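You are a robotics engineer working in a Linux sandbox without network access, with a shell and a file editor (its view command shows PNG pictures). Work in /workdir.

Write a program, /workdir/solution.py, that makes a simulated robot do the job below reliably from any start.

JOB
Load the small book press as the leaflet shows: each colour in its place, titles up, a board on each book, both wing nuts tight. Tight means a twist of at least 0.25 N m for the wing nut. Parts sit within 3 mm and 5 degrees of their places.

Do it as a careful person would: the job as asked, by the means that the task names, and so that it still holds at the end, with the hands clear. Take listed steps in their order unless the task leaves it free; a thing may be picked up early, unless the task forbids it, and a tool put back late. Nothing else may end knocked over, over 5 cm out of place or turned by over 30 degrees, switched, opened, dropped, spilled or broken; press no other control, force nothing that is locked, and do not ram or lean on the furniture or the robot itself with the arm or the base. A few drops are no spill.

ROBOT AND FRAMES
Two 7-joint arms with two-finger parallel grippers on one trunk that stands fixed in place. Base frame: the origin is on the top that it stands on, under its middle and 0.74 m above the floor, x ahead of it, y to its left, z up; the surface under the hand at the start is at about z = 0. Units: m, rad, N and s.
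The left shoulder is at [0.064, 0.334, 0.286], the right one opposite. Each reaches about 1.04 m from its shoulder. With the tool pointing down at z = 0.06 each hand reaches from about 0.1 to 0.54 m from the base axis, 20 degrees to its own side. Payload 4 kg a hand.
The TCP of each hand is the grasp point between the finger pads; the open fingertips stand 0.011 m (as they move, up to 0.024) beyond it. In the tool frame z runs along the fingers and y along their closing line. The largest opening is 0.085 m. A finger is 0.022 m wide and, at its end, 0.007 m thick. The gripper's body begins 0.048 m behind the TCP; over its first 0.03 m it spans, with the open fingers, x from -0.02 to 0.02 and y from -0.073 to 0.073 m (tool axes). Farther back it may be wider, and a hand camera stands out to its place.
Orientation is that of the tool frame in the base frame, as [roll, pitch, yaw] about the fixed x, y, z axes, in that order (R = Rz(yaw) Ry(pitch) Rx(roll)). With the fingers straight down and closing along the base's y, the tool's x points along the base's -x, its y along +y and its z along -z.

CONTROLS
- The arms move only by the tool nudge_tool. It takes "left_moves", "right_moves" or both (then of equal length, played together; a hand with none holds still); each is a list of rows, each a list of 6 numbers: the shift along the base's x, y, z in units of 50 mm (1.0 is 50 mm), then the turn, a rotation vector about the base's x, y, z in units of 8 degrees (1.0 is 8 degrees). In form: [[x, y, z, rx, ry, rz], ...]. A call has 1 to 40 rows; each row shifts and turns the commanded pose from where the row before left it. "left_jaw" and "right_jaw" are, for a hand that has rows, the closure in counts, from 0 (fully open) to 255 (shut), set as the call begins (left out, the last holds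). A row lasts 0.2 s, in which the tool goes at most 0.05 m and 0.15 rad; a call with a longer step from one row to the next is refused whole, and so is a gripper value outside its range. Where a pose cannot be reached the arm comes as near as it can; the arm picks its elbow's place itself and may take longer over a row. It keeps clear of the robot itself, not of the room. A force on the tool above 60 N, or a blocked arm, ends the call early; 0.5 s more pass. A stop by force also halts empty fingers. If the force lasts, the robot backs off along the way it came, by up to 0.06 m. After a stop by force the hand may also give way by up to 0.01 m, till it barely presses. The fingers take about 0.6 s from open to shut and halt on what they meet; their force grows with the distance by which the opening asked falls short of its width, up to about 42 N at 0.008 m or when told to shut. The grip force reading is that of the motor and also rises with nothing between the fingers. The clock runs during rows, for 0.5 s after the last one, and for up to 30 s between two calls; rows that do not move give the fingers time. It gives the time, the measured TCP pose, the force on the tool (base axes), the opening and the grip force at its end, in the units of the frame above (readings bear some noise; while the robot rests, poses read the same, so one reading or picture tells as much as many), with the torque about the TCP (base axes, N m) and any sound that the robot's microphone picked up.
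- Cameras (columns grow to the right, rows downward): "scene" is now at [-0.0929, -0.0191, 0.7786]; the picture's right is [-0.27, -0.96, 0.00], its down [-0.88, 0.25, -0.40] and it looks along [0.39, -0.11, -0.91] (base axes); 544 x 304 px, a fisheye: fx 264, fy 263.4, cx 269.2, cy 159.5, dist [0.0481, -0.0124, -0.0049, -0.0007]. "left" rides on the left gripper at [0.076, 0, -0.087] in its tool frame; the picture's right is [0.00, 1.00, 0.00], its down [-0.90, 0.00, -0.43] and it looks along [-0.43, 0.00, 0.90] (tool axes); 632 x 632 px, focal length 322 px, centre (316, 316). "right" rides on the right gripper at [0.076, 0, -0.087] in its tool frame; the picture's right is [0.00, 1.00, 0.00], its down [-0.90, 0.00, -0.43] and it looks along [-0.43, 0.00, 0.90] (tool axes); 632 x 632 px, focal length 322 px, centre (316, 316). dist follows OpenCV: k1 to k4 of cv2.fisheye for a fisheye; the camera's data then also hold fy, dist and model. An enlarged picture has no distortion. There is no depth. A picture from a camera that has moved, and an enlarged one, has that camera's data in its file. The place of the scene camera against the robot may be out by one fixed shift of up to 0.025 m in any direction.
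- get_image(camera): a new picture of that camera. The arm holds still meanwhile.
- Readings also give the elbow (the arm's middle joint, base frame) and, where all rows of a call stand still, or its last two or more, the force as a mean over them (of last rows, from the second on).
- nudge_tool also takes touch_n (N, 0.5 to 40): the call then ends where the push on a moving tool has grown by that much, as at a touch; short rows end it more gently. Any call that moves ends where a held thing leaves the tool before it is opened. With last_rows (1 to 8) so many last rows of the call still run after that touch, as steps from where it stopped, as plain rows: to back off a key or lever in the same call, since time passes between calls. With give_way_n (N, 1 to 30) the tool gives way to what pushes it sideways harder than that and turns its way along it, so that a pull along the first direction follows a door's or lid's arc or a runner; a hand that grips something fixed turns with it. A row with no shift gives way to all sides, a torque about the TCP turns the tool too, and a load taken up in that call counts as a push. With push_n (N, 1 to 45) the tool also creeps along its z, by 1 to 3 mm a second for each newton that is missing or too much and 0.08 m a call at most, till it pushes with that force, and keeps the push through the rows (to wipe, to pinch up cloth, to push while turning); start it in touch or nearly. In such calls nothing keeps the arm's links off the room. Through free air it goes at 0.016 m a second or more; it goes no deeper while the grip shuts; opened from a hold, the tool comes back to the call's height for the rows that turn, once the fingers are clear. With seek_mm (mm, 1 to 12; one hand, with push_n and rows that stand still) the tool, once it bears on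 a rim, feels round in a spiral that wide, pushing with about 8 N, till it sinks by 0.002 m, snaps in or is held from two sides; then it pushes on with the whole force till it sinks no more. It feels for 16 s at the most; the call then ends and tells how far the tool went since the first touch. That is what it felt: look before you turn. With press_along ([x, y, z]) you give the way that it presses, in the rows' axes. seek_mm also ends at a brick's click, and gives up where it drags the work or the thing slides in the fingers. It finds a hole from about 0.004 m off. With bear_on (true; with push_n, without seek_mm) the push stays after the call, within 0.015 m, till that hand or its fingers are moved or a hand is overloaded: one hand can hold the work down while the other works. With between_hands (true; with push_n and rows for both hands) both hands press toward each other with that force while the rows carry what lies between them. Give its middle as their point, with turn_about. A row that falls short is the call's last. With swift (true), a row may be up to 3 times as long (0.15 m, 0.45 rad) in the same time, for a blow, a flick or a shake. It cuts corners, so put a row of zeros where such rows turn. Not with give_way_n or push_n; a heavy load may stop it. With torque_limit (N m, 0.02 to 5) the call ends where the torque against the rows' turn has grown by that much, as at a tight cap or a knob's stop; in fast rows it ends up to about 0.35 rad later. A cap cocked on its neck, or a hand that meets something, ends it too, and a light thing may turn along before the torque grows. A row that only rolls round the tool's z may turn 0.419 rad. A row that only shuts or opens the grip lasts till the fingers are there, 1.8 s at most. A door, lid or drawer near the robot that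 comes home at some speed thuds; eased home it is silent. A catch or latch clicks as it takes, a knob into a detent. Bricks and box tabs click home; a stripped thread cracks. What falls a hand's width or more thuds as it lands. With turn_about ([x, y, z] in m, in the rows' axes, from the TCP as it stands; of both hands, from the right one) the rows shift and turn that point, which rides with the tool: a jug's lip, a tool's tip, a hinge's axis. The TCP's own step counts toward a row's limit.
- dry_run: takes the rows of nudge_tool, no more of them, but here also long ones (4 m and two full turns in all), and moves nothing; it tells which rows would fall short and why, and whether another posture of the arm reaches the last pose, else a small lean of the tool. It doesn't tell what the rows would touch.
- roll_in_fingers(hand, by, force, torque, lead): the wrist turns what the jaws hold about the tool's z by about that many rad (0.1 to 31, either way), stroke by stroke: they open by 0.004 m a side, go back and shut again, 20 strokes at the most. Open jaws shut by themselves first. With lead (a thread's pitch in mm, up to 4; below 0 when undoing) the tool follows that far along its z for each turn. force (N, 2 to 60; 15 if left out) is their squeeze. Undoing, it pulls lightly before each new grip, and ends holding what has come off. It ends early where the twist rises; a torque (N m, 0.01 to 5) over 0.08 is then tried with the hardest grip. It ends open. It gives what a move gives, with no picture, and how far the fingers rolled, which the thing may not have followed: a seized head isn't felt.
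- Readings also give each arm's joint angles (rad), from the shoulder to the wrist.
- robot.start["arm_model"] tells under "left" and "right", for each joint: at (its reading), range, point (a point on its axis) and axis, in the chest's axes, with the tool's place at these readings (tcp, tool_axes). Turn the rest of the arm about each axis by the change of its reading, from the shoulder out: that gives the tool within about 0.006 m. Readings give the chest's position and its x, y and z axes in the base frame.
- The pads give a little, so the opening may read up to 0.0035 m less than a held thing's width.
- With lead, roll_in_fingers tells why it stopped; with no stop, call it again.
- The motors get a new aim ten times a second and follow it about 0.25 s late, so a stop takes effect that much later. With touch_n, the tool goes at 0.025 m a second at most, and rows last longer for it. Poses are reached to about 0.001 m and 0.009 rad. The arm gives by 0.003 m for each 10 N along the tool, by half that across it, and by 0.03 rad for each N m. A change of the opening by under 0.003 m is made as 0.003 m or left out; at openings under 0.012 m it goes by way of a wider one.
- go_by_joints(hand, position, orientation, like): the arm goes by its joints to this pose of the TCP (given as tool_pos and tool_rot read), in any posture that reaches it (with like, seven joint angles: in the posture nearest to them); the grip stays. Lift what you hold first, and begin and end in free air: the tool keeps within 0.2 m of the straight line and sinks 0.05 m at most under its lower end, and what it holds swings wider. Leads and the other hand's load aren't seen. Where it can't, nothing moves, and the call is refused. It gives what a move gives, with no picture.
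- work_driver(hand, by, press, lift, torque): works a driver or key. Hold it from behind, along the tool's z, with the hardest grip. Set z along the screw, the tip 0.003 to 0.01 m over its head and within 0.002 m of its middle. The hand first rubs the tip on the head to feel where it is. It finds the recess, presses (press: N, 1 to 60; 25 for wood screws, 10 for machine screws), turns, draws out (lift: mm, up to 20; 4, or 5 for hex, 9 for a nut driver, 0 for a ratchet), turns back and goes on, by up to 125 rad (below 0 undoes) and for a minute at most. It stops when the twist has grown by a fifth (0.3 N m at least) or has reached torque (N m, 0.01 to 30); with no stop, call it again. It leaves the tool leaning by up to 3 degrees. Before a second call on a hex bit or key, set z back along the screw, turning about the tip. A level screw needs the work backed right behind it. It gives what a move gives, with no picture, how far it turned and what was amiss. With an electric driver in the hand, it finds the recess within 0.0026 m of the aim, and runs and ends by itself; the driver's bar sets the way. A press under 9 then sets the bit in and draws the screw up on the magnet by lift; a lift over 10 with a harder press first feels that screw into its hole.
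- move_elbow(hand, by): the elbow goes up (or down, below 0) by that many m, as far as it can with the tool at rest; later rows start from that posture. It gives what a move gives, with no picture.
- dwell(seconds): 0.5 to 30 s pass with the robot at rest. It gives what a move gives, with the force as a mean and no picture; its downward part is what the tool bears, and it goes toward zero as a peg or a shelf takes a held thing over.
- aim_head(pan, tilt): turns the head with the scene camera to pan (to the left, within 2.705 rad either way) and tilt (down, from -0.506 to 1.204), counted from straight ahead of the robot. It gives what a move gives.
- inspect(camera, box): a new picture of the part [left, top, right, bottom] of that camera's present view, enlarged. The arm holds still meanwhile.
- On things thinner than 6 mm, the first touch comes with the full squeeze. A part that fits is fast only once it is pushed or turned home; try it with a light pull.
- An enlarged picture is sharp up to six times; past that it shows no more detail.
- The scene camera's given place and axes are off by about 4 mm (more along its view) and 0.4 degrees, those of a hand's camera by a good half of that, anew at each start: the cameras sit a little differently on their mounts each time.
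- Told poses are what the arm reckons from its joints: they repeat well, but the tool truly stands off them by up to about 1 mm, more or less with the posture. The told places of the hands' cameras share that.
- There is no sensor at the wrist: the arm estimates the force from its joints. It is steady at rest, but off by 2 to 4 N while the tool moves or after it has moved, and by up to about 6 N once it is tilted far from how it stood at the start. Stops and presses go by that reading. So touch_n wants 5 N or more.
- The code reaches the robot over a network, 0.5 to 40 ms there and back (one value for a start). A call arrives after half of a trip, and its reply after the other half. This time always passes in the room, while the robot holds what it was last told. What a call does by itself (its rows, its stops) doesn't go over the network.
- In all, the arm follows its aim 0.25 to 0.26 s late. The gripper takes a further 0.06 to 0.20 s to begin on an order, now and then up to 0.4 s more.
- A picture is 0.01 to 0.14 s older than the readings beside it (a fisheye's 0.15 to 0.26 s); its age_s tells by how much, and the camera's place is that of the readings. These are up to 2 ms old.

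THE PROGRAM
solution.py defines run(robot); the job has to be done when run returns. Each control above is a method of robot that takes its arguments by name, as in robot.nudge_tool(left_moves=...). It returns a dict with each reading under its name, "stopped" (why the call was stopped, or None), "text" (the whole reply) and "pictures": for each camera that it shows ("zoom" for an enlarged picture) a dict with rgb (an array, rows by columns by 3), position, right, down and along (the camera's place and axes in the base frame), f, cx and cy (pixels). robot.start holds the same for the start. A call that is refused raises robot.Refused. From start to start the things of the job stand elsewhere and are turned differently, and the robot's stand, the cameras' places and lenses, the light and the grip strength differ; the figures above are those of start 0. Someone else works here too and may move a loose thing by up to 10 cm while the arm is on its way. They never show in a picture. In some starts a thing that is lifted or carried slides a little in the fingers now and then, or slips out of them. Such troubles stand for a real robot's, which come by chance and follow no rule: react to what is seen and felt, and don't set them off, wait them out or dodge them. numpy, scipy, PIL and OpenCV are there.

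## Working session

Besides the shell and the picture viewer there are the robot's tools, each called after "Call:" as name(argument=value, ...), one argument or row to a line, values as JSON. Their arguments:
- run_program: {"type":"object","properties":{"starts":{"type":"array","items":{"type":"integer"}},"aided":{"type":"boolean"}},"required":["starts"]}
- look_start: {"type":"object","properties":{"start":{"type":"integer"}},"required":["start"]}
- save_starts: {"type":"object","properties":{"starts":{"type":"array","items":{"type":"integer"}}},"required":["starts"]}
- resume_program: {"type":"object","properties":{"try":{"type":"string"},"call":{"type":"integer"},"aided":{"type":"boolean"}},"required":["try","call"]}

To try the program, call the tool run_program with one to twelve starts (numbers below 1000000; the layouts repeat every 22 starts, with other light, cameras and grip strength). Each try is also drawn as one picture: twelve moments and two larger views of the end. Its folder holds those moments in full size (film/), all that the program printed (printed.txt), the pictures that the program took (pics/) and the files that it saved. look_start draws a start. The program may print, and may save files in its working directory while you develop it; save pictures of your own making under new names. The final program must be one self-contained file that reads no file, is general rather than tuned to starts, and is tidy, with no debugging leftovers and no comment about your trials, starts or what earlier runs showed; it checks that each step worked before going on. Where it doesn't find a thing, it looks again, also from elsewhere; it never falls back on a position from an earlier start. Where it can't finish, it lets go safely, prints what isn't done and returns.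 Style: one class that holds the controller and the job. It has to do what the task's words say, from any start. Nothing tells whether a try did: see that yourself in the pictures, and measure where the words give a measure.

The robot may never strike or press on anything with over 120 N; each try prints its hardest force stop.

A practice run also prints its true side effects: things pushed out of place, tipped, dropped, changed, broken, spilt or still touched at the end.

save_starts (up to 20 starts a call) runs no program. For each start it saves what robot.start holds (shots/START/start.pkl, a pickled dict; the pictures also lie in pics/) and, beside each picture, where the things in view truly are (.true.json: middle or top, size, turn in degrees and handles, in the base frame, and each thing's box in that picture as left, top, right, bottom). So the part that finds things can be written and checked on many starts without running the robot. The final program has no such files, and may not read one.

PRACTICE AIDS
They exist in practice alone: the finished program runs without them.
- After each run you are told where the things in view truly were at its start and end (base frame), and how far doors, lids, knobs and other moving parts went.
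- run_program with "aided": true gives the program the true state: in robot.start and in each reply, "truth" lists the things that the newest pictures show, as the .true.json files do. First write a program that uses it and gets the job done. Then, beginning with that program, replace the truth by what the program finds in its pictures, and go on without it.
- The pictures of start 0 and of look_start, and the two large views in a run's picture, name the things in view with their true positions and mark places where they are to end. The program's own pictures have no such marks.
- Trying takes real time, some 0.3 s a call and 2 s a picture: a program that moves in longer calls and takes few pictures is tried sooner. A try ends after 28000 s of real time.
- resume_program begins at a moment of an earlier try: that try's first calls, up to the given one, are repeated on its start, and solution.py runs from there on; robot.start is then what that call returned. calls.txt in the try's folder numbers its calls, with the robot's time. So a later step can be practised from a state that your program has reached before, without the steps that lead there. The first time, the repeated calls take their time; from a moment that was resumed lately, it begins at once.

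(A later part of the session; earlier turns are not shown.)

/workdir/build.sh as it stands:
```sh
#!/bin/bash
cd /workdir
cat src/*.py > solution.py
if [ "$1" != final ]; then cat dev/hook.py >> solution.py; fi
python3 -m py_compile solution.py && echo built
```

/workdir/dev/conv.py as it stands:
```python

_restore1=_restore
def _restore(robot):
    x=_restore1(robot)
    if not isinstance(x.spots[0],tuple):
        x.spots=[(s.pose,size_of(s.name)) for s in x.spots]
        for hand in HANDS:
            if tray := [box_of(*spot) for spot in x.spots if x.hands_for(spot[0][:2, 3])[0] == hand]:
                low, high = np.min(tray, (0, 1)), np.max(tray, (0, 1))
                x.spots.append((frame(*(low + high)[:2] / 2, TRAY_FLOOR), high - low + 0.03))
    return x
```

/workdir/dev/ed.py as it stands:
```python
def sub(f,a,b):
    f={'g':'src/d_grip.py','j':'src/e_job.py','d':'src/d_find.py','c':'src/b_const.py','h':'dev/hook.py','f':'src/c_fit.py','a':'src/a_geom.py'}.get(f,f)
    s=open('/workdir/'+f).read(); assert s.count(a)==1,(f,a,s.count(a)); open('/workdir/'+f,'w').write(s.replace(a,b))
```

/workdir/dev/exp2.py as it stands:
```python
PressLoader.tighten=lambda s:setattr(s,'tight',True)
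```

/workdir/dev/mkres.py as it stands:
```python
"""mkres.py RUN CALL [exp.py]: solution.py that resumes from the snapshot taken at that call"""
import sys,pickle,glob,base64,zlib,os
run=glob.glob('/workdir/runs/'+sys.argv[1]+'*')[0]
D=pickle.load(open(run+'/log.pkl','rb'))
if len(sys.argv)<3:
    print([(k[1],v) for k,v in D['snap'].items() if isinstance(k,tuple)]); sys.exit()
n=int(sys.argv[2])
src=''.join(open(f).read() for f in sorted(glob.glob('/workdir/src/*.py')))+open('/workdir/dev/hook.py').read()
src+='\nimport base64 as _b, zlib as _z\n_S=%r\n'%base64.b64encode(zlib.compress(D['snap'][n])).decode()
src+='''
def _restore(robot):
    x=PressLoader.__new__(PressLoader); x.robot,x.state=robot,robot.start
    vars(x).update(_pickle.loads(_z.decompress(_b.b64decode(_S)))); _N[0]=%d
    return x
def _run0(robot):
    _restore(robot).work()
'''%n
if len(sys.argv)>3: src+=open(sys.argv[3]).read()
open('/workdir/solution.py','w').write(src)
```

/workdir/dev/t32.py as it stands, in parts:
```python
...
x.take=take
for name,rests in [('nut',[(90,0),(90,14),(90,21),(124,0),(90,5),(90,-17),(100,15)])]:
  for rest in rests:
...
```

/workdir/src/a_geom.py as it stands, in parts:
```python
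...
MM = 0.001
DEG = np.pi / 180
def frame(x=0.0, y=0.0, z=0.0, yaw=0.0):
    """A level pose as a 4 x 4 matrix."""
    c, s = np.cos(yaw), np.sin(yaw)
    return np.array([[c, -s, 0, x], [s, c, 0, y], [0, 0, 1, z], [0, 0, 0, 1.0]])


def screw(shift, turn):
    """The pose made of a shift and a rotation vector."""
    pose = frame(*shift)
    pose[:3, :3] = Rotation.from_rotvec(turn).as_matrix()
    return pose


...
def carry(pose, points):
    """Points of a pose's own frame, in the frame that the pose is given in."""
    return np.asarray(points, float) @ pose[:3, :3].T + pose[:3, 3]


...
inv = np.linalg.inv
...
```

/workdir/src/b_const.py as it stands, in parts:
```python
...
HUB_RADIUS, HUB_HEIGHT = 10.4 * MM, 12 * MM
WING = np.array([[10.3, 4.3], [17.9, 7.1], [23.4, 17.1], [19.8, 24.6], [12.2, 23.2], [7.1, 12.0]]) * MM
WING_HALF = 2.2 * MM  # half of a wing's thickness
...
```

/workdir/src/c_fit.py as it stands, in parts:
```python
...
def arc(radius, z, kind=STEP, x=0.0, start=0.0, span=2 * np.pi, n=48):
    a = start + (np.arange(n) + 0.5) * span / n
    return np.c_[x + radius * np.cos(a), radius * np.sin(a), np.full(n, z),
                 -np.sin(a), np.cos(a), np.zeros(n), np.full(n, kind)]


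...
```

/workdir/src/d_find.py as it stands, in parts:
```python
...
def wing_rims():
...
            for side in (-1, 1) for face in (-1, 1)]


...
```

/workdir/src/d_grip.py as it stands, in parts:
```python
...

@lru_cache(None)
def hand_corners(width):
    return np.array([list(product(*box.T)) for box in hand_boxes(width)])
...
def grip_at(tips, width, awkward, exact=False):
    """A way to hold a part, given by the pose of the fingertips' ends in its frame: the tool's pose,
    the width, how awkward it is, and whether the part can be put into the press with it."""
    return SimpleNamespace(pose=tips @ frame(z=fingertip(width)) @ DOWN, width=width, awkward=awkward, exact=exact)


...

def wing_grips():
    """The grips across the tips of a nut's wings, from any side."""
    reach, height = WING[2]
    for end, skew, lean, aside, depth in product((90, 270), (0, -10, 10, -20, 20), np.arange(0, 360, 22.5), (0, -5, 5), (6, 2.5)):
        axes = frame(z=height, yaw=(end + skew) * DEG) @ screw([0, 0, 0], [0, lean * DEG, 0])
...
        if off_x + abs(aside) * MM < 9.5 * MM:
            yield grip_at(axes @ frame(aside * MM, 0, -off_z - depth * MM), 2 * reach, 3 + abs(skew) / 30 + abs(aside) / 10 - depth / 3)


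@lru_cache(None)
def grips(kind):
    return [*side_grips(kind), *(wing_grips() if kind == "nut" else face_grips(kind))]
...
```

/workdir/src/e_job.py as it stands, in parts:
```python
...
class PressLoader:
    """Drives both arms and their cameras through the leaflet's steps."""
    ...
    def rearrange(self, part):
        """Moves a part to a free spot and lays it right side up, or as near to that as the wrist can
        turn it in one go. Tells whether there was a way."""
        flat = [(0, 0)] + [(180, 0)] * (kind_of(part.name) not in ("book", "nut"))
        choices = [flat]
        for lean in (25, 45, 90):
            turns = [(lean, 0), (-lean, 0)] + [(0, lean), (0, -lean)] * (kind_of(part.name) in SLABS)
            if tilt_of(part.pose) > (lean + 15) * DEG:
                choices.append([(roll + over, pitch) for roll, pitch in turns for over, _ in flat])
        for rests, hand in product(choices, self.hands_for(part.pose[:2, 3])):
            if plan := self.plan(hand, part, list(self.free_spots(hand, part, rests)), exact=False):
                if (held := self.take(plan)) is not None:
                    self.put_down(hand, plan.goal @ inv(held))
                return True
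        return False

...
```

Call:
resume_program(
  try="033_start18",
  call=682,
  aided=true,
)

```text
start 18: the program ran to its end; ended at 1700 s after 141 calls; force stops 0; side effects: none; picture: runs/034_start18/film.png
truly, at the start (base frame, m): small book press middle [0.326, -0.156, 0.066], turned -164.0 degrees; miniature book middle [0.36, 0.155, 0.011], turned -89.0 degrees; pressing board middle [0.256, -0.329, 0.009], turned -89.0 degrees; miniature book middle [0.263, 0.238, 0.011], turned -94.0 degrees; pressing board middle [0.261, -0.411, 0.009], turned -86.0 degrees; miniature book middle [0.261, 0.074, 0.011], turned -90.0 degrees; pressing board middle [0.266, -0.493, 0.009], turned -84.0 degrees; miniature book middle [0.359, 0.073, 0.011], turned -89.0 degrees; pressing board middle [0.354, -0.323, 0.009], turned -89.0 degrees; miniature book middle [0.262, 0.156, 0.011], turned -94.0 degrees; pressing board middle [0.359, -0.405, 0.009], turned -86.0 degrees; miniature book middle [0.361, 0.237, 0.011], turned -90.0 degrees; pressing board middle [0.364, -0.487, 0.009], turned -84.0 degrees; press beam middle [0.442, -0.4, 0.013], turned -87.0 degrees; steel collar middle [0.44, 0.18, 0.009], turned -91.0 degrees; steel collar middle [0.44, 0.13, 0.009], turned -91.0 degrees
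truly, at the end (base frame, m): small book press middle [0.326, -0.156, 0.066], turned -164.0 degrees; miniature book middle [0.367, -0.145, 0.029], turned -164.0 degrees; pressing board middle [0.366, -0.144, 0.086], turned 15.0 degrees; miniature book middle [0.286, -0.169, 0.029], turned -164.0 degrees; pressing board middle [0.286, -0.168, 0.063], turned 15.0 degrees; miniature book middle [0.368, -0.145, 0.052], turned -164.0 degrees; pressing board middle [0.285, -0.168, 0.04], turned 16.0 degrees; miniature book middle [0.287, -0.167, 0.052], turned -164.0 degrees; pressing board middle [0.286, -0.166, 0.086], turned 16.0 degrees; miniature book middle [0.368, -0.144, 0.075], turned -165.0 degrees; pressing board middle [0.367, -0.144, 0.063], turned 15.0 degrees; miniature book middle [0.288, -0.168, 0.075], turned -164.0 degrees; pressing board middle [0.367, -0.145, 0.04], turned 15.0 degrees; press beam middle [0.327, -0.156, 0.099], turned 15.0 degrees; steel collar middle [0.425, -0.129, 0.113], turned -60.0 degrees; steel collar middle [0.228, -0.184, 0.113], turned -135.0 degrees
[697] rearrange nut True
[709] hunt nut [0.442 0.075] 6s [([0.443, 0.081, 0.015], 90, 0.91)]
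[724] Setback: the nut is not in the fingers.
[736] hunt nut [0.439 0.073] 6s [([0.443, 0.085, 0.015], 90, 0.87)]
[751] Setback: the nut is not in the fingers.
[763] hunt nut [0.436 0.07 ] 7s [([0.442, 0.087, 0.016], 91, 0.93)]
[778] Setback: the nut is not in the fingers.
[790] hunt nut [0.435 0.072] 7s [([0.44, 0.088, 0.016], 90, 0.89)]
[805] Setback: the nut is not in the fingers.
[817] hunt nut [0.435 0.081] 7s [([0.439, 0.086, 0.021], 124, 0.88)]
 least confirms [(0.84, 'nut', 774), (0.86, 'nut', 723), (0.87, 'nut', 804), (0.88, 'nut', 720)]
calls 823 cpu 40
```

```bash
cd /workdir && python3 dev/rep.py 034_start18 l 683 726 | cut -c1-200 | grep -v inspect; python3 dev/rep.py 034_start18 c3 687 690 723 750 777 804
```

```text
683 dry_run  
684 l 11 d [ 98.2 214.1  -0.2] [  8.   -9.7 -19.8] {'left_jaw': 85} -> [435.8  77.1 189.7] [177.8 -12.4  40.7] w57.2 F [-2.1, -1.5, -2.5] T [0.4, -0.21, 0.08] 
685 l 2 d [-0.7 -0.7  0. ] [-0.2  0.4  0.1] {} -> [434.5  76.  189.9] [177.9 -11.7  40.7] w57.2 F [-2.5, -1.1, -3.7] T [0.32, -0.29, 0.01] 
686 l 19 d [  0.6   0.4 -88.9] [ 0.2 -0.2  0. ] {'touch_n': 10} -> [434.9  76.  101.7] [178.  -12.2  40.8] w57.2 F [-0.6, -0.4, -1.5] T [0.22, -0.02, 0.0] 
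688 l 2 d [ 0.2 -0.7  0.7] [0.6 0.6 0.5] {} -> [434.7  75.5 102.6] [178.7 -12.3  41.1] w57.2 F [-0.2, -1.1, -1.2] T [0.27, 0.05, -0.06] 
689 l 19 d [  0.5   0.2 -70.9] [-0.2  0.3 -0.1] {'touch_n': 7} -> [435.1  75.3  32.4] [178.8 -11.6  41.1] w57.2 F [-0.7, -0.5, -0.6] T [0.13, 0.09, 0.1] 
691 l 3 d [0. 0. 0.] [0. 0. 0.] {'left_jaw': 145} -> [435.   75.3  32.5] [178.9 -11.6  41.1] w45.6 F [-0.3, -0.5, -0.5] T [0.12, 0.15, 0.08] 
692 l 14 d [  8.1   0.7 158.3] [-26.5  23.1  16.3] {} -> [443.4  75.7 191.2] [179.3  23.2  58.6] w45.6 F [-1.1, 0.5, -0.7] T [0.11, -0.03, -0.04] 
693 l 2 d [-0.1  0.6  0. ] [ 0.3 -0.2 -0.2] {} -> [442.6  76.3 191.1] [179.5  22.6  58.2] w45.6 F [-1.3, 0.8, -1.3] T [0.03, -0.02, 0.0] 
694 l 24 d [   0.7    0.  -110.3] [-0.3 -0.   0.3] {'touch_n': 10} -> [442.5  76.4  80.6] [179.5  22.6  58.7] w45.6 F [-1.9, -1.6, -0.1] T [0.22, -0.18, 0.06] 
695 l 28 d [  0.  -0. -53.] [ 0.  0. -0.] {'touch_n': 7} -> [442.3  75.9  32.1] [179.5  22.6  58.7] w45.6 F [-0.1, -0.1, -0.6] T [0.1, 0.04, -0.01] stopped in row 27 (left hand): the force on the tool
696 l 3 d [0. 0. 0.] [0. 0. 0.] {'left_jaw': 85} -> [442.5  76.5  32.2] [179.4  22.9  58.5] w56.4 F [-0.1, -0.7, -0.4] T [0.16, 0.04, -0.13] 
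697 l 7 d [ 4.8  8.3 23.1] [-0. -0. -0.] {} -> [447.2  84.4  55.2] [179.3  22.9  58.5] w56.4 F [0.6, -1.0, -1.1] T [0.27, 0.16, -0.34] 
698 l 3 d [0. 0. 0.] [0. 0. 0.] {'left_jaw': 85} -> [447.1  84.4  55. ] [179.4  22.9  58.5] w56.4 F [0.6, -0.9, -1.1] T [0.26, 0.16, -0.34] 
699 l 5 d [ 0.  0. 70.] [-0.  0. -0.] {} -> [447.3  84.7 125.3] [179.3  22.9  58.5] w56.4 F [-1.1, 1.6, -0.5] T [0.09, -0.09, -0.2] 
700 l 37 d [-23.8 -18.7  64.7] [  -1.1  -48.3 -209.7] {'left_jaw': 0} -> [424.9  65.7 189.6] [ 180.    -0.3 -156.7] w85.3 F [-0.8, 0.9, -0.7] T [0.09, 0.06, 0.16] 
702 l 21 d [33.1 -2.4  0.4] [  0.4  -0.2 122.4] {'left_jaw': 0} -> [458.1  63.8 190.3] [-179.9    0.4  -34.2] w85.3 F [-0.9, -1.7, -1.2] T [0.37, -0.04, -0.03] 
704 l 21 d [-15.2  30.7  -0.3] [ -0.   -0.6 122.5] {'left_jaw': 0} -> [443.5  94.5 190.4] [-179.9   -0.2   88.2] w85.3 F [-0.9, -2.9, -0.2] T [0.47, -0.16, 0.05] 
706 l 13 d [16.8 -5.1 -0.4] [ -0.3   0.  -62.3] {'left_jaw': 0} -> [460.2  89.7 189.9] [-179.8    0.    26. ] w85.3 F [-1.3, -0.1, 0.1] T [0.12, -0.17, 0.05] 
708 l 21 d [-18.5 -28.4   0.1] [  -0.3    0.1 -118.9] {'left_jaw': 0} -> [442.   60.6 190.6] [179.8   0.2 -93.4] w85.3 F [-1.3, 0.1, -2.4] T [0.03, -0.09, -0.05] 
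710 l 17 d [-135.2 -215.9   -0.6] [ -0.4  -0.  -90.3] {'left_jaw': 0} -> [ 306.  -155.6  191.1] [-179.8   -0.1  176.3] w85.3 F [-0.5, 0.1, 0.6] T [0.21, 0.22, 0.07] 
712 l 21 d [ 30.3 -17.9  -1.1] [  0.3   0.1 122.1] {'left_jaw': 0} -> [ 336.8 -173.4  188.4] [179.6  -0.1 -61.3] w85.3 F [0.8, -1.7, -1.0] T [0.14, 0.3, 0.03] 
714 l 21 d [ 0.3 34.6  1.6] [  0.6   0.  121.9] {'left_jaw': 0} -> [ 336.1 -139.   190.2] [-179.9   -0.2   60.5] w85.3 F [-0.7, -1.5, -0.4] T [0.55, -0.08, 0.01] 
716 dry_run  
717 l 11 d [ 95.  204.8  -0.2] [ 16.8 -15.8  -0.5] {'left_jaw': 85} -> [432.1  66.5 190.8] [174.3 -22.1  61.2] w57.2 F [-1.8, -1.8, -2.0] T [0.5, -0.38, 0.07] 
718 l 2 d [-1.  -0.7  0. ] [ 0.4 -0.2  0. ] {} -> [430.7  65.2 190.8] [174.5 -22.6  61.1] w57.2 F [-1.3, -1.9, -1.4] T [0.62, -0.2, 0.15] 
719 l 19 d [  0.4   0.6 -87.5] [-0.1 -0.2  0. ] {'touch_n': 10} -> [431.2  65.7 102. ] [174.1 -22.7  61.3] w57.2 F [-1.0, -1.2, -1.2] T [0.31, -0.19, 0.03] 
721 l 2 d [ 0.7 -0.9  0.6] [0.7 1.1 0. ] {} -> [432.2  64.  102.3] [175.7 -23.1  60.7] w57.2 F [-0.7, -2.9, -2.3] T [0.59, -0.17, 0.06] 
722 l 19 d [ -0.4   0.8 -68.4] [-0.3  0.3  0. ] {'touch_n': 7} -> [432.   64.2  34.7] [175.6 -22.6  60.8] w57.2 F [-1.2, -1.1, 0.1] T [0.23, -0.03, 0.44] 
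724 l 3 d [0. 0. 0.] [0. 0. 0.] {'left_jaw': 145} -> [432.7  63.3  36. ] [175.6 -22.6  60.8] w36.9 F [-1.8, -2.6, 2.7] T [0.37, -0.09, 0.25] 
725 l 3 d [0. 0. 0.] [0. 0. 0.] {'left_jaw': 85} -> [431.9  64.6  34.2] [175.8 -22.5  60.7] w56.8 F [-2.3, -1.9, -1.3] T [0.46, -0.15, 0.27] 
726 l 5 d [ 0.  0. 70.] [-0.  0.  0.] {} -> [431.6  64.5 104.6] [175.8 -22.5  60.7] w56.8 F [-2.4, -0.4, -1.6] T [0.17, -0.39, -0.06] 
picture count differs 50 51
```

View /workdir/dev/m.png

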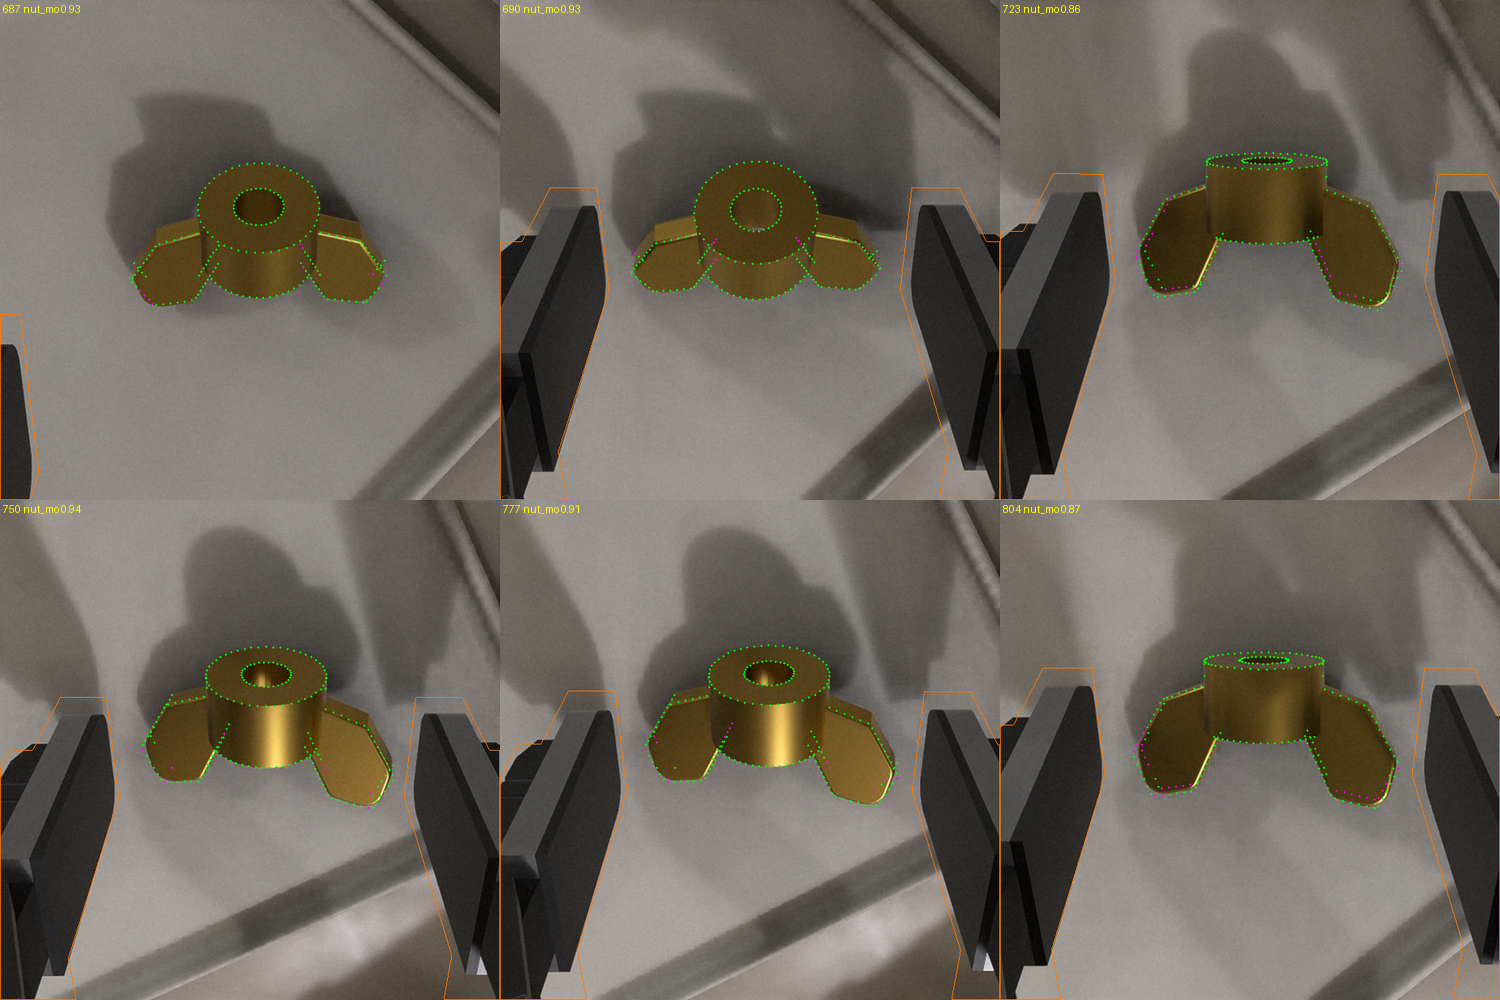

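```bash
cd /workdir && python3 - <<'EOF'
import sys
sys.path.insert(0,'dev'); from ed import sub
s=open('src/d_grip.py').read()
a=s.index('def wing_grips'); b=s.index('@lru_cache(None)\ndef grips')
new='''def wing_grips():
    """The grips across the tips of a nut's wings, from any side, at which the pads cover both tips well."""
    reach, height = WING[2]
    for end, skew, lean, aside, depth in product((90, 270), (0, -7, 7, -14, 14), np.arange(0, 360, 22.5), (0, -4, 4), (4, 6, 7.5, 9)):
        axes = frame(z=height, yaw=(end + skew) * DEG) @ screw([0, 0, 0], [0, lean * DEG, 0])
        off_x, _, off_z = np.abs(carry(inv(axes), [reach, np.sign(skew) * WING_HALF, height])) / MM
        cover = min(11 - abs(aside) - off_x, depth - off_z - abs(skew) / 10)
        if cover > 3.9:
            yield grip_at(axes @ frame(aside * MM, 0, -depth * MM), 2 * reach, 4 + abs(skew) / 30 - cover / 3)


'''
open('src/d_grip.py','w').write(s[:a]+new+s[b:])
sub('j','for lean in (25, 45, 90):','for lean in (35, 45, 90):')
EOF
sed -i "s/(90,21),/(90,10),/; s/(90,-17),(100,15)/(90,-16),(92,12)/" dev/t32.py; python3 dev/t32.py
```

```text
{'book': 1048, 'board': 1048, 'beam': 316, 'collar': 648, 'nut': 1240}
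nut (90, 0) (0.44, 0.08)    left take lean [ 43.  13. -73.] put lean [ -1. -45.  -1.] goal tilt 0 w 47 awk 2.0 lowest 1.2
nut (90, 0) (0.27, 0.2)    left take lean [ 3. 45. -4.] put lean [ 39. -23.  60.] goal tilt 0 w 47 awk 2.0 lowest 1.2
nut (90, 0) (0.35, -0.4)    right take lean [  8.  44. -10.] put lean [-45.   0. -90.] goal tilt 0 w 47 awk 2.0 lowest 1.2
nut (90, 0) (0.3, 0.1)    right take lean [-36. -27. 127.] put lean [45. -0. 90.] goal tilt 0 w 47 awk 2.0 lowest 1.2
nut (90, 14) (0.44, 0.08)    left take lean [ -0.   0. -73.] put lean [ 15. -54.   6.] goal tilt 35 w 47 awk 3.1 lowest 1.4
nut (90, 14) (0.27, 0.2)    left take lean [-0. -0. -4.] put lean [ 54. -16.  64.] goal tilt 35 w 47 awk 3.1 lowest 1.4
nut (90, 14) (0.35, -0.4)    right take lean [ -0.  -0. -10.] put lean [53. 18. 99.] goal tilt 35 w 47 awk 3.1 lowest 1.4
nut (90, 14) (0.3, 0.1)    right take lean [  0.   0. 127.] put lean [ 12.  55. 158.] goal tilt 35 w 47 awk 3.1 lowest 1.4
nut (90, 10) (0.44, 0.08)    left take lean [ -1.   3. -73.] put lean [  7. -55.   2.] goal tilt 35 w 47 awk 2.2 lowest 1.3
nut (90, 10) (0.27, 0.2)    left take lean [-3.  0. -4.] put lean [ 51. -20.  64.] goal tilt 35 w 47 awk 2.2 lowest 1.3
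nut (90, 10) (0.35, -0.4)    right take lean [ -3.   1. -10.] put lean [-55.  -8. -86.] goal tilt 35 w 47 awk 2.2 lowest 1.3
nut (90, 10) (0.3, 0.1)    right take lean [  2.  -2. 127.] put lean [ 20.  52. 154.] goal tilt 35 w 47 awk 2.2 lowest 1.3
nut (124, 0) (0.44, 0.08)  NO WAY
nut (124, 0) (0.27, 0.2)  NO WAY
nut (124, 0) (0.35, -0.4)  NO WAY
nut (124, 0) (0.3, 0.1)  NO WAY
nut (90, 5) (0.44, 0.08)    left take lean [ 22.   5. -72.] put lean [ -31.   11. -117.] goal tilt 35 w 47 awk 2.7 lowest 1.1
nut (90, 5) (0.27, 0.2)    left take lean [-3. 23. -5.] put lean [-32.   0. -90.] goal tilt 35 w 47 awk 2.7 lowest 1.4
nut (90, 5) (0.35, -0.4)    right take lean [ -1.  23. -11.] put lean [-32.   0. -90.] goal tilt 35 w 47 awk 2.7 lowest 1.4
nut (90, 5) (0.3, 0.1)    right take lean [-15. -17. 126.] put lean [  1. -32.   2.] goal tilt 35 w 47 awk 2.7 lowest 1.4
nut (90, -16) (0.44, 0.08)  NO WAY
nut (90, -16) (0.27, 0.2)  NO WAY
nut (90, -16) (0.35, -0.4)  NO WAY
nut (90, -16) (0.3, 0.1)  NO WAY
nut (92, 12) (0.44, 0.08)    left take lean [  0.   5. -73.] put lean [  7. -55.   2.] goal tilt 35 w 47 awk 2.7 lowest 1.0
nut (92, 12) (0.27, 0.2)    left take lean [-5.  2. -4.] put lean [ 51. -20.  64.] goal tilt 35 w 47 awk 2.7 lowest 1.0
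nut (92, 12) (0.35, -0.4)    right take lean [ -5.   3. -10.] put lean [-55.  -8. -86.] goal tilt 35 w 47 awk 2.7 lowest 1.0
nut (92, 12) (0.3, 0.1)    right take lean [  1.  -5. 126.] put lean [ 20.  52. 154.] goal tilt 35 w 47 awk 2.7 lowest 1.0
```

```bash
cd /workdir && python3 - <<'EOF'
import sys
sys.path.insert(0,'dev'); from ed import sub
sub('g','np.arange(0, 360, 22.5)','range(0, 360, 15)')
sub('d','''        points = np.vstack([arc(HUB_RADIUS, z)[:, :3] for z in (0, HUB_HEIGHT)] + wing_rims())''','''        points = np.vstack([arc(HUB_RADIUS + 1 * MM, z)[:, :3] for z in (0, HUB_HEIGHT)] + wing_rims(2 * WING_HALF))''')
sub('d','''def wing_rims():
    return [np.c_[side * WING[:, 0], np.full(len(WING), face * WING_HALF), WING[:, 1]]''','''def wing_rims(half=WING_HALF):
    return [np.c_[side * WING[:, 0], np.full(len(WING), face * half), WING[:, 1]]''')
sub('c','(90, -20), (90, 0), (90, 20)','(90, -14), (90, 0), (90, 14)')
EOF
time python3 dev/t32.py | awk 'NR%2==1'; python3 dev/mkres.py 033_start18 520 dev/exp2.py
```

```text
{'book': 1048, 'board': 1048, 'beam': 316, 'collar': 648, 'nut': 1864}
nut (90, 0) (0.27, 0.2)    left take lean [ 3. 45. -4.] put lean [ 39. -23.  60.] goal tilt 0 w 47 awk 1.7 lowest 1.1
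nut (90, 0) (0.3, 0.1)    right take lean [-36. -27. 127.] put lean [45. -0. 90.] goal tilt 0 w 47 awk 1.7 lowest 1.1
nut (90, 14) (0.27, 0.2)    left take lean [-0. -0. -4.] put lean [ 54. -16.  64.] goal tilt 35 w 47 awk 3.1 lowest 2.4
nut (90, 14) (0.3, 0.1)    right take lean [  4.  -6. 127.] put lean [ 20.  52. 154.] goal tilt 35 w 47 awk 2.7 lowest 1.7
nut (90, 10) (0.27, 0.2)    left take lean [-1. 30. -5.] put lean [ -25.    7. -115.] goal tilt 35 w 47 awk 2.7 lowest 1.1
nut (90, 10) (0.3, 0.1)    right take lean [-22. -20. 126.] put lean [  7. -25.   6.] goal tilt 35 w 47 awk 2.7 lowest 1.1
nut (124, 0) (0.27, 0.2)    left take lean [ 1. 19. -4.] put lean [ -13.    8. -120.] goal tilt 90 w 47 awk 2.7 lowest 1.8
nut (124, 0) (0.3, 0.1)    left take lean [ -3.  -2. -53.] put lean [-26.  15.  60.] goal tilt 90 w 47 awk 2.7 lowest 3.1
nut (90, 5) (0.27, 0.2)    left take lean [ 5. 45. -3.] put lean [ 27. -36.  37.] goal tilt 0 w 47 awk 2.6 lowest 1.1
nut (90, 5) (0.3, 0.1)    right take lean [-37. -26. 128.] put lean [45.  5. 97.] goal tilt 0 w 47 awk 2.6 lowest 1.1
nut (90, -16) (0.27, 0.2)    left take lean [ 2. -0. -4.] put lean [ -38.   41. -127.] goal tilt 35 w 47 awk 3.1 lowest 1.3
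nut (90, -16) (0.3, 0.1)    right take lean [ -1.   2. 127.] put lean [-40. -39. -36.] goal tilt 35 w 47 awk 3.1 lowest 1.3
nut (92, 12) (0.27, 0.2)    left take lean [-5.  2. -4.] put lean [ 51. -20.  64.] goal tilt 35 w 47 awk 2.7 lowest 2.0
nut (92, 12) (0.3, 0.1)    right take lean [  1.  -5. 126.] put lean [ 20.  52. 154.] goal tilt 35 w 47 awk 2.7 lowest 2.0
real	0m22.716s
user	0m22.776s
sys	0m0.128s
```

Call:
resume_program(
  try="033_start18",
  call=520,
  aided=true,
)

```text
start 18: the program ran to its end; ended at 1177 s after 97 calls; force stops 0; side effects: none; picture: runs/035_start18/film.png
truly, at the start (base frame, m): small book press middle [0.326, -0.156, 0.066], turned -164.0 degrees; miniature book middle [0.36, 0.155, 0.011], turned -89.0 degrees; pressing board middle [0.256, -0.329, 0.009], turned -89.0 degrees; miniature book middle [0.263, 0.238, 0.011], turned -94.0 degrees; pressing board middle [0.261, -0.411, 0.009], turned -86.0 degrees; miniature book middle [0.261, 0.074, 0.011], turned -90.0 degrees; pressing board middle [0.266, -0.493, 0.009], turned -84.0 degrees; miniature book middle [0.359, 0.073, 0.011], turned -89.0 degrees; pressing board middle [0.354, -0.323, 0.009], turned -89.0 degrees; miniature book middle [0.262, 0.156, 0.011], turned -94.0 degrees; pressing board middle [0.359, -0.405, 0.009], turned -86.0 degrees; miniature book middle [0.361, 0.237, 0.011], turned -90.0 degrees; pressing board middle [0.364, -0.487, 0.009], turned -84.0 degrees; press beam middle [0.442, -0.4, 0.013], turned -87.0 degrees; steel collar middle [0.44, 0.18, 0.009], turned -91.0 degrees; steel collar middle [0.44, 0.13, 0.009], turned -91.0 degrees
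truly, at the end (base frame, m): small book press middle [0.326, -0.156, 0.066], turned -164.0 degrees; miniature book middle [0.367, -0.145, 0.029], turned -164.0 degrees; miniature book middle [0.286, -0.169, 0.029], turned -164.0 degrees; pressing board middle [0.286, -0.167, 0.063], turned 15.0 degrees; miniature book middle [0.368, -0.145, 0.052], turned -164.0 degrees; pressing board middle [0.285, -0.168, 0.04], turned 16.0 degrees; miniature book middle [0.287, -0.167, 0.052], turned -164.0 degrees; pressing board middle [0.286, -0.166, 0.086], turned 16.0 degrees; miniature book middle [0.288, -0.168, 0.075], turned -164.0 degrees; pressing board middle [0.367, -0.145, 0.04], turned 15.0 degrees; press beam middle [0.327, -0.155, 0.099], turned 15.0 degrees; steel collar middle [0.424, -0.129, 0.113], turned -60.0 degrees; steel collar middle [0.228, -0.184, 0.113], turned -135.0 degrees; wing nut middle [0.424, -0.129, 0.133], turned 104.0 degrees; wing nut middle [0.228, -0.183, 0.133], turned -70.0 degrees; board tray middle [0.344, -0.406, 0.005], turned -87.0 degrees
[537] rearrange nut True
[549] hunt nut [0.441 0.072] 6s [([0.44, 0.079, 0.005], 1, 0.92)]
 least confirms [(0.83, 'nut', 560), (0.89, 'nut', 530), (0.89, 'nut', 563), (0.9, 'nut', 527)]
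calls 617 cpu 8
```

```bash
cd /workdir && python3 dev/mkres.py 026_start17 | cut -c1-1500; cat > dev/exp3.py <<'EOF'
exec(open('/dev/null').read())
EOF
cat dev/conv.py > dev/exp3.py; cat >> dev/exp3.py <<'EOF'
_restore2=_restore
def _restore(robot):
    x=_restore2(robot); x.last_hunt=np.zeros(2); x.tries.clear(); return x
EOF
cat dev/stage.py >> dev/exp3.py; echo "_STAGE.update({13:[[(90,0),(-90,0)]]})" >> dev/exp3.py; cat dev/exp2.py >> dev/exp3.py; grep -n "" runs/026_start17/printed.txt | tail -22 | cut -c1-200; python3 dev/mkres.py 026_start17 730 dev/exp3.py
```

```text
[(43, 'load'), (54, 'recover'), (56, 'recover'), (76, 'load'), (97, 'load'), (108, 'recover'), (126, 'load'), (153, 'load'), (166, 'recover'), (184, 'load'), (203, 'load'), (214, 'recover'), (232, 'load'), (237, 'recover'), (257, 'load'), (276, 'load'), (289, 'recover'), (307, 'load'), (328, 'load'), (339, 'recover'), (357, 'load'), (376, 'load'), (389, 'recover'), (407, 'load'), (426, 'load'), (437, 'recover'), (455, 'load'), (474, 'load'), (487, 'recover'), (505, 'load'), (513, 'recover'), (531, 'load'), (550, 'load'), (561, 'recover'), (581, 'load'), (602, 'load'), (614, 'recover'), (632, 'load'), (653, 'load'), (664, 'recover'), (682, 'load'), (701, 'load'), (712, 'recover'), (730, 'load'), (742, 'recover'), (760, 'load'), (775, 'load'), (790, 'load'), (805, 'load'), (820, 'load'), (835, 'load'), (850, 'load'), (865, 'load'), (880, 'load'), (895, 'load'), (910, 'load'), (925, 'load'), (940, 'load')]
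43:[820] rearrange nut True
44:[820] rearrange beam False
45:[835] rearrange nut True
46:[835] rearrange beam False
47:[850] rearrange nut True
48:[850] rearrange beam False
49:[865] rearrange nut True
50:[865] rearrange beam False
51:[880] rearrange nut True
52:[880] rearrange beam False
53:[895] rearrange nut True
54:[895] rearrange beam False
55:[910] rearrange nut True
56:[910] rearrange beam False
57:[925] rearrange nut True
58:[925] rearrange beam False
59:[940] rearrange nut True
60:[940] rearrange beam False
61:[955] rearrange nut True
62:[956] Not done: load the beam, load the collar, load the collar, load the nut, loe wing nuts.
63:Jr5 | Jl15 | Jl66 | blu -0.3,-2.9/0.2/0.83 | Jl155 | Jr241 | Jr278 | Jr476 | Jl571 | boa 1.7,0.5/0.1/0.91 | Jr732 | boa 1.1,0.8/0.1/0.95 least confirms [(0.09, 'pur', 513), (0.65, 'boa', 237), (0.8
64:calls 956 cpu 132
```

Call:
resume_program(
  try="026_start17",
  call=730,
  aided=true,
)

```text
start 17: the program ran to its end; ended at 2020 s after 285 calls; force stops 0; side effects: none; picture: runs/036_start17/film.png
truly, at the start (base frame, m): small book press middle [0.353, -0.144, 0.066], turned -173.0 degrees; miniature book middle [0.35, 0.163, 0.011], turned -87.0 degrees; pressing board middle [0.258, -0.328, 0.009], turned -92.0 degrees; miniature book middle [0.251, 0.243, 0.011], turned -92.0 degrees; pressing board middle [0.259, -0.41, 0.009], turned -89.0 degrees; miniature book middle [0.253, 0.079, 0.011], turned -88.0 degrees; pressing board middle [0.259, -0.492, 0.009], turned -87.0 degrees; miniature book middle [0.351, 0.081, 0.011], turned -87.0 degrees; pressing board middle [0.356, -0.328, 0.009], turned -92.0 degrees; miniature book middle [0.252, 0.161, 0.011], turned -92.0 degrees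; pressing board middle [0.357, -0.41, 0.009], turned -89.0 degrees; miniature book middle [0.349, 0.245, 0.011], turned -88.0 degrees; pressing board middle [0.357, -0.492, 0.009], turned -87.0 degrees; press beam middle [0.44, -0.41, 0.013], turned -90.0 degrees; steel collar middle [0.43, 0.189, 0.009], turned -89.0 degrees; steel collar middle [0.43, 0.139, 0.009], turned -89.0 degrees
truly, at the end (base frame, m): small book press middle [0.353, -0.144, 0.066], turned -173.0 degrees; miniature book middle [0.394, -0.139, 0.029], turned -173.0 degrees; pressing board middle [0.312, -0.15, 0.063], turned 7.0 degrees; pressing board middle [0.312, -0.149, 0.086], turned 8.0 degrees; miniature book middle [0.312, -0.15, 0.052], turned -173.0 degrees; pressing board middle [0.395, -0.137, 0.04], turned 7.0 degrees; miniature book middle [0.312, -0.149, 0.075], turned -173.0 degrees; press beam middle [0.354, -0.144, 0.099], turned 7.0 degrees; steel collar middle [0.252, -0.157, 0.113], turned -134.0 degrees; steel collar middle [0.454, -0.132, 0.113], turned -141.0 degrees; wing nut middle [0.454, -0.131, 0.133], turned 112.0 degrees; wing nut middle [0.252, -0.157, 0.133], turned 113.0 degrees; board tray middle [0.342, -0.41, 0.005], turned -90.0 degrees; yellow tub middle [0.26, -0.642, 0.023], turned -90.0 degrees; leaflet middle [0.595, -0.12, 0.133], turned -90.0 degrees; printing frame middle [0.618, -0.56, 0.01], turned -90.0 degrees
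[745] rearrange beam True
[759] hunt beam [ 0.336 -0.388] 3s [([0.337, -0.407, 0.004], 1, 1.0)]
[815] CANNOT STAGE collar [(90, 0), (-90, 0)]
[826] Setback: the left hand did not get to its aim (stopped in row 5 (left hand)asured one).
[838] hunt collar [0.428 0.189] 3s [([0.427, 0.183, 0.003], 0, 0.94)]
Jr755 | boa 1.4,0.5/0.1/0.92 least confirms [(0.64, 'bea', 738), (0.76, 'bea', 735), (0.86, 'nut', 963), (0.89, 'boa', 770)]
calls 1015 cpu 15
```

```bash
cd /workdir && cat dev/stage.py > dev/exp.py; cat >> dev/exp.py <<'EOF'
_STAGE.update({8:[[(90,0),(-90,0)],[(180,0)]], 11:[[(90,0),(-90,0)]]})
_load1=PressLoader.load
def _load(self,name,place):
    if len(self.loaded)>=12: self.tight=True; return
    _load1(self,name,place)
PressLoader.load=_load
EOF
python3 dev/mkres.py 031_start18 202 dev/exp.py
```

```text
(no output)
```

Call:
resume_program(
  try="031_start18",
  call=202,
  aided=true,
)

```text
start 18: the program ran to its end; ended at 1034 s after 278 calls; force stops 0; side effects: none; picture: runs/037_start18/film.png
truly, at the start (base frame, m): small book press middle [0.326, -0.156, 0.066], turned -164.0 degrees; miniature book middle [0.36, 0.155, 0.011], turned -89.0 degrees; pressing board middle [0.256, -0.329, 0.009], turned -89.0 degrees; miniature book middle [0.263, 0.238, 0.011], turned -94.0 degrees; pressing board middle [0.261, -0.411, 0.009], turned -86.0 degrees; miniature book middle [0.261, 0.074, 0.011], turned -90.0 degrees; pressing board middle [0.266, -0.493, 0.009], turned -84.0 degrees; miniature book middle [0.359, 0.073, 0.011], turned -89.0 degrees; pressing board middle [0.354, -0.323, 0.009], turned -89.0 degrees; miniature book middle [0.262, 0.156, 0.011], turned -94.0 degrees; pressing board middle [0.359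, -0.405, 0.009], turned -86.0 degrees; miniature book middle [0.361, 0.237, 0.011], turned -90.0 degrees; pressing board middle [0.364, -0.487, 0.009], turned -84.0 degrees; press beam middle [0.442, -0.4, 0.013], turned -87.0 degrees; steel collar middle [0.44, 0.18, 0.009], turned -91.0 degrees; steel collar middle [0.44, 0.13, 0.009], turned -91.0 degrees
truly, at the end (base frame, m): small book press middle [0.326, -0.156, 0.066], turned -164.0 degrees; miniature book middle [0.367, -0.145, 0.029], turned -165.0 degrees; pressing board middle [0.366, -0.145, 0.086], turned 16.0 degrees; miniature book middle [0.286, -0.169, 0.029], turned -164.0 degrees; pressing board middle [0.286, -0.168, 0.063], turned 15.0 degrees; miniature book middle [0.368, -0.145, 0.052], turned -164.0 degrees; pressing board middle [0.285, -0.168, 0.04], turned 16.0 degrees; miniature book middle [0.287, -0.168, 0.052], turned -164.0 degrees; pressing board middle [0.286, -0.168, 0.086], turned -164.0 degrees; miniature book middle [0.368, -0.145, 0.075], turned -164.0 degrees; pressing board middle [0.367, -0.145, 0.063], turned 15.0 degrees; miniature book middle [0.287, -0.168, 0.075], turned -165.0 degrees; pressing board middle [0.367, -0.145, 0.04], turned 15.0 degrees; press beam middle [0.442, -0.4, 0.013], turned -87.0 degrees; steel collar middle [0.44, 0.13, 0.009], turned -91.0 degrees; wing nut middle [0.441, 0.24, 0.016], turned -91.0 degrees
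[218] STAGED purple [(90, 0), (-90, 0)] [0.342 0.163 0.039]
[230] hunt purple [0.331 0.142] 6s [([0.343, 0.163, 0.041], 90, 0.71)]
[251] STAGED purple [(180, 0)] [0.339 0.157 0.017]
[263] hunt purple [0.339 0.153] 14s [([0.339, 0.156, 0.019], 179, 0.85)]
[284] rearrange purple True
[296] hunt purple [0.332 0.144] 9s [([0.336, 0.15, 0.041], 90, 0.74)]
[317] rearrange purple True
[329] hunt purple [0.339 0.153] 19s [([0.338, 0.156, 0.005], 2, 0.82)]
[410] STAGED board [(90, 0), (-90, 0)] [ 0.342 -0.408  0.04 ]
[422] hunt board [ 0.341 -0.386] 8s [([0.342, -0.4, 0.042], 90, 0.89)]
[443] rearrange board True
[455] hunt board [ 0.342 -0.401] 8s [([0.342, -0.405, 0.004], 0, 0.99)]
 least confirms [(0.7, 'boa', 403), (0.82, 'boa', 466), (0.83, 'boa', 382), (0.83, 'boa', 400)]
calls 480 cpu 90
```

```bash
cd /workdir && ./build.sh && cp -r src old/src_0330
```

```text
built
```

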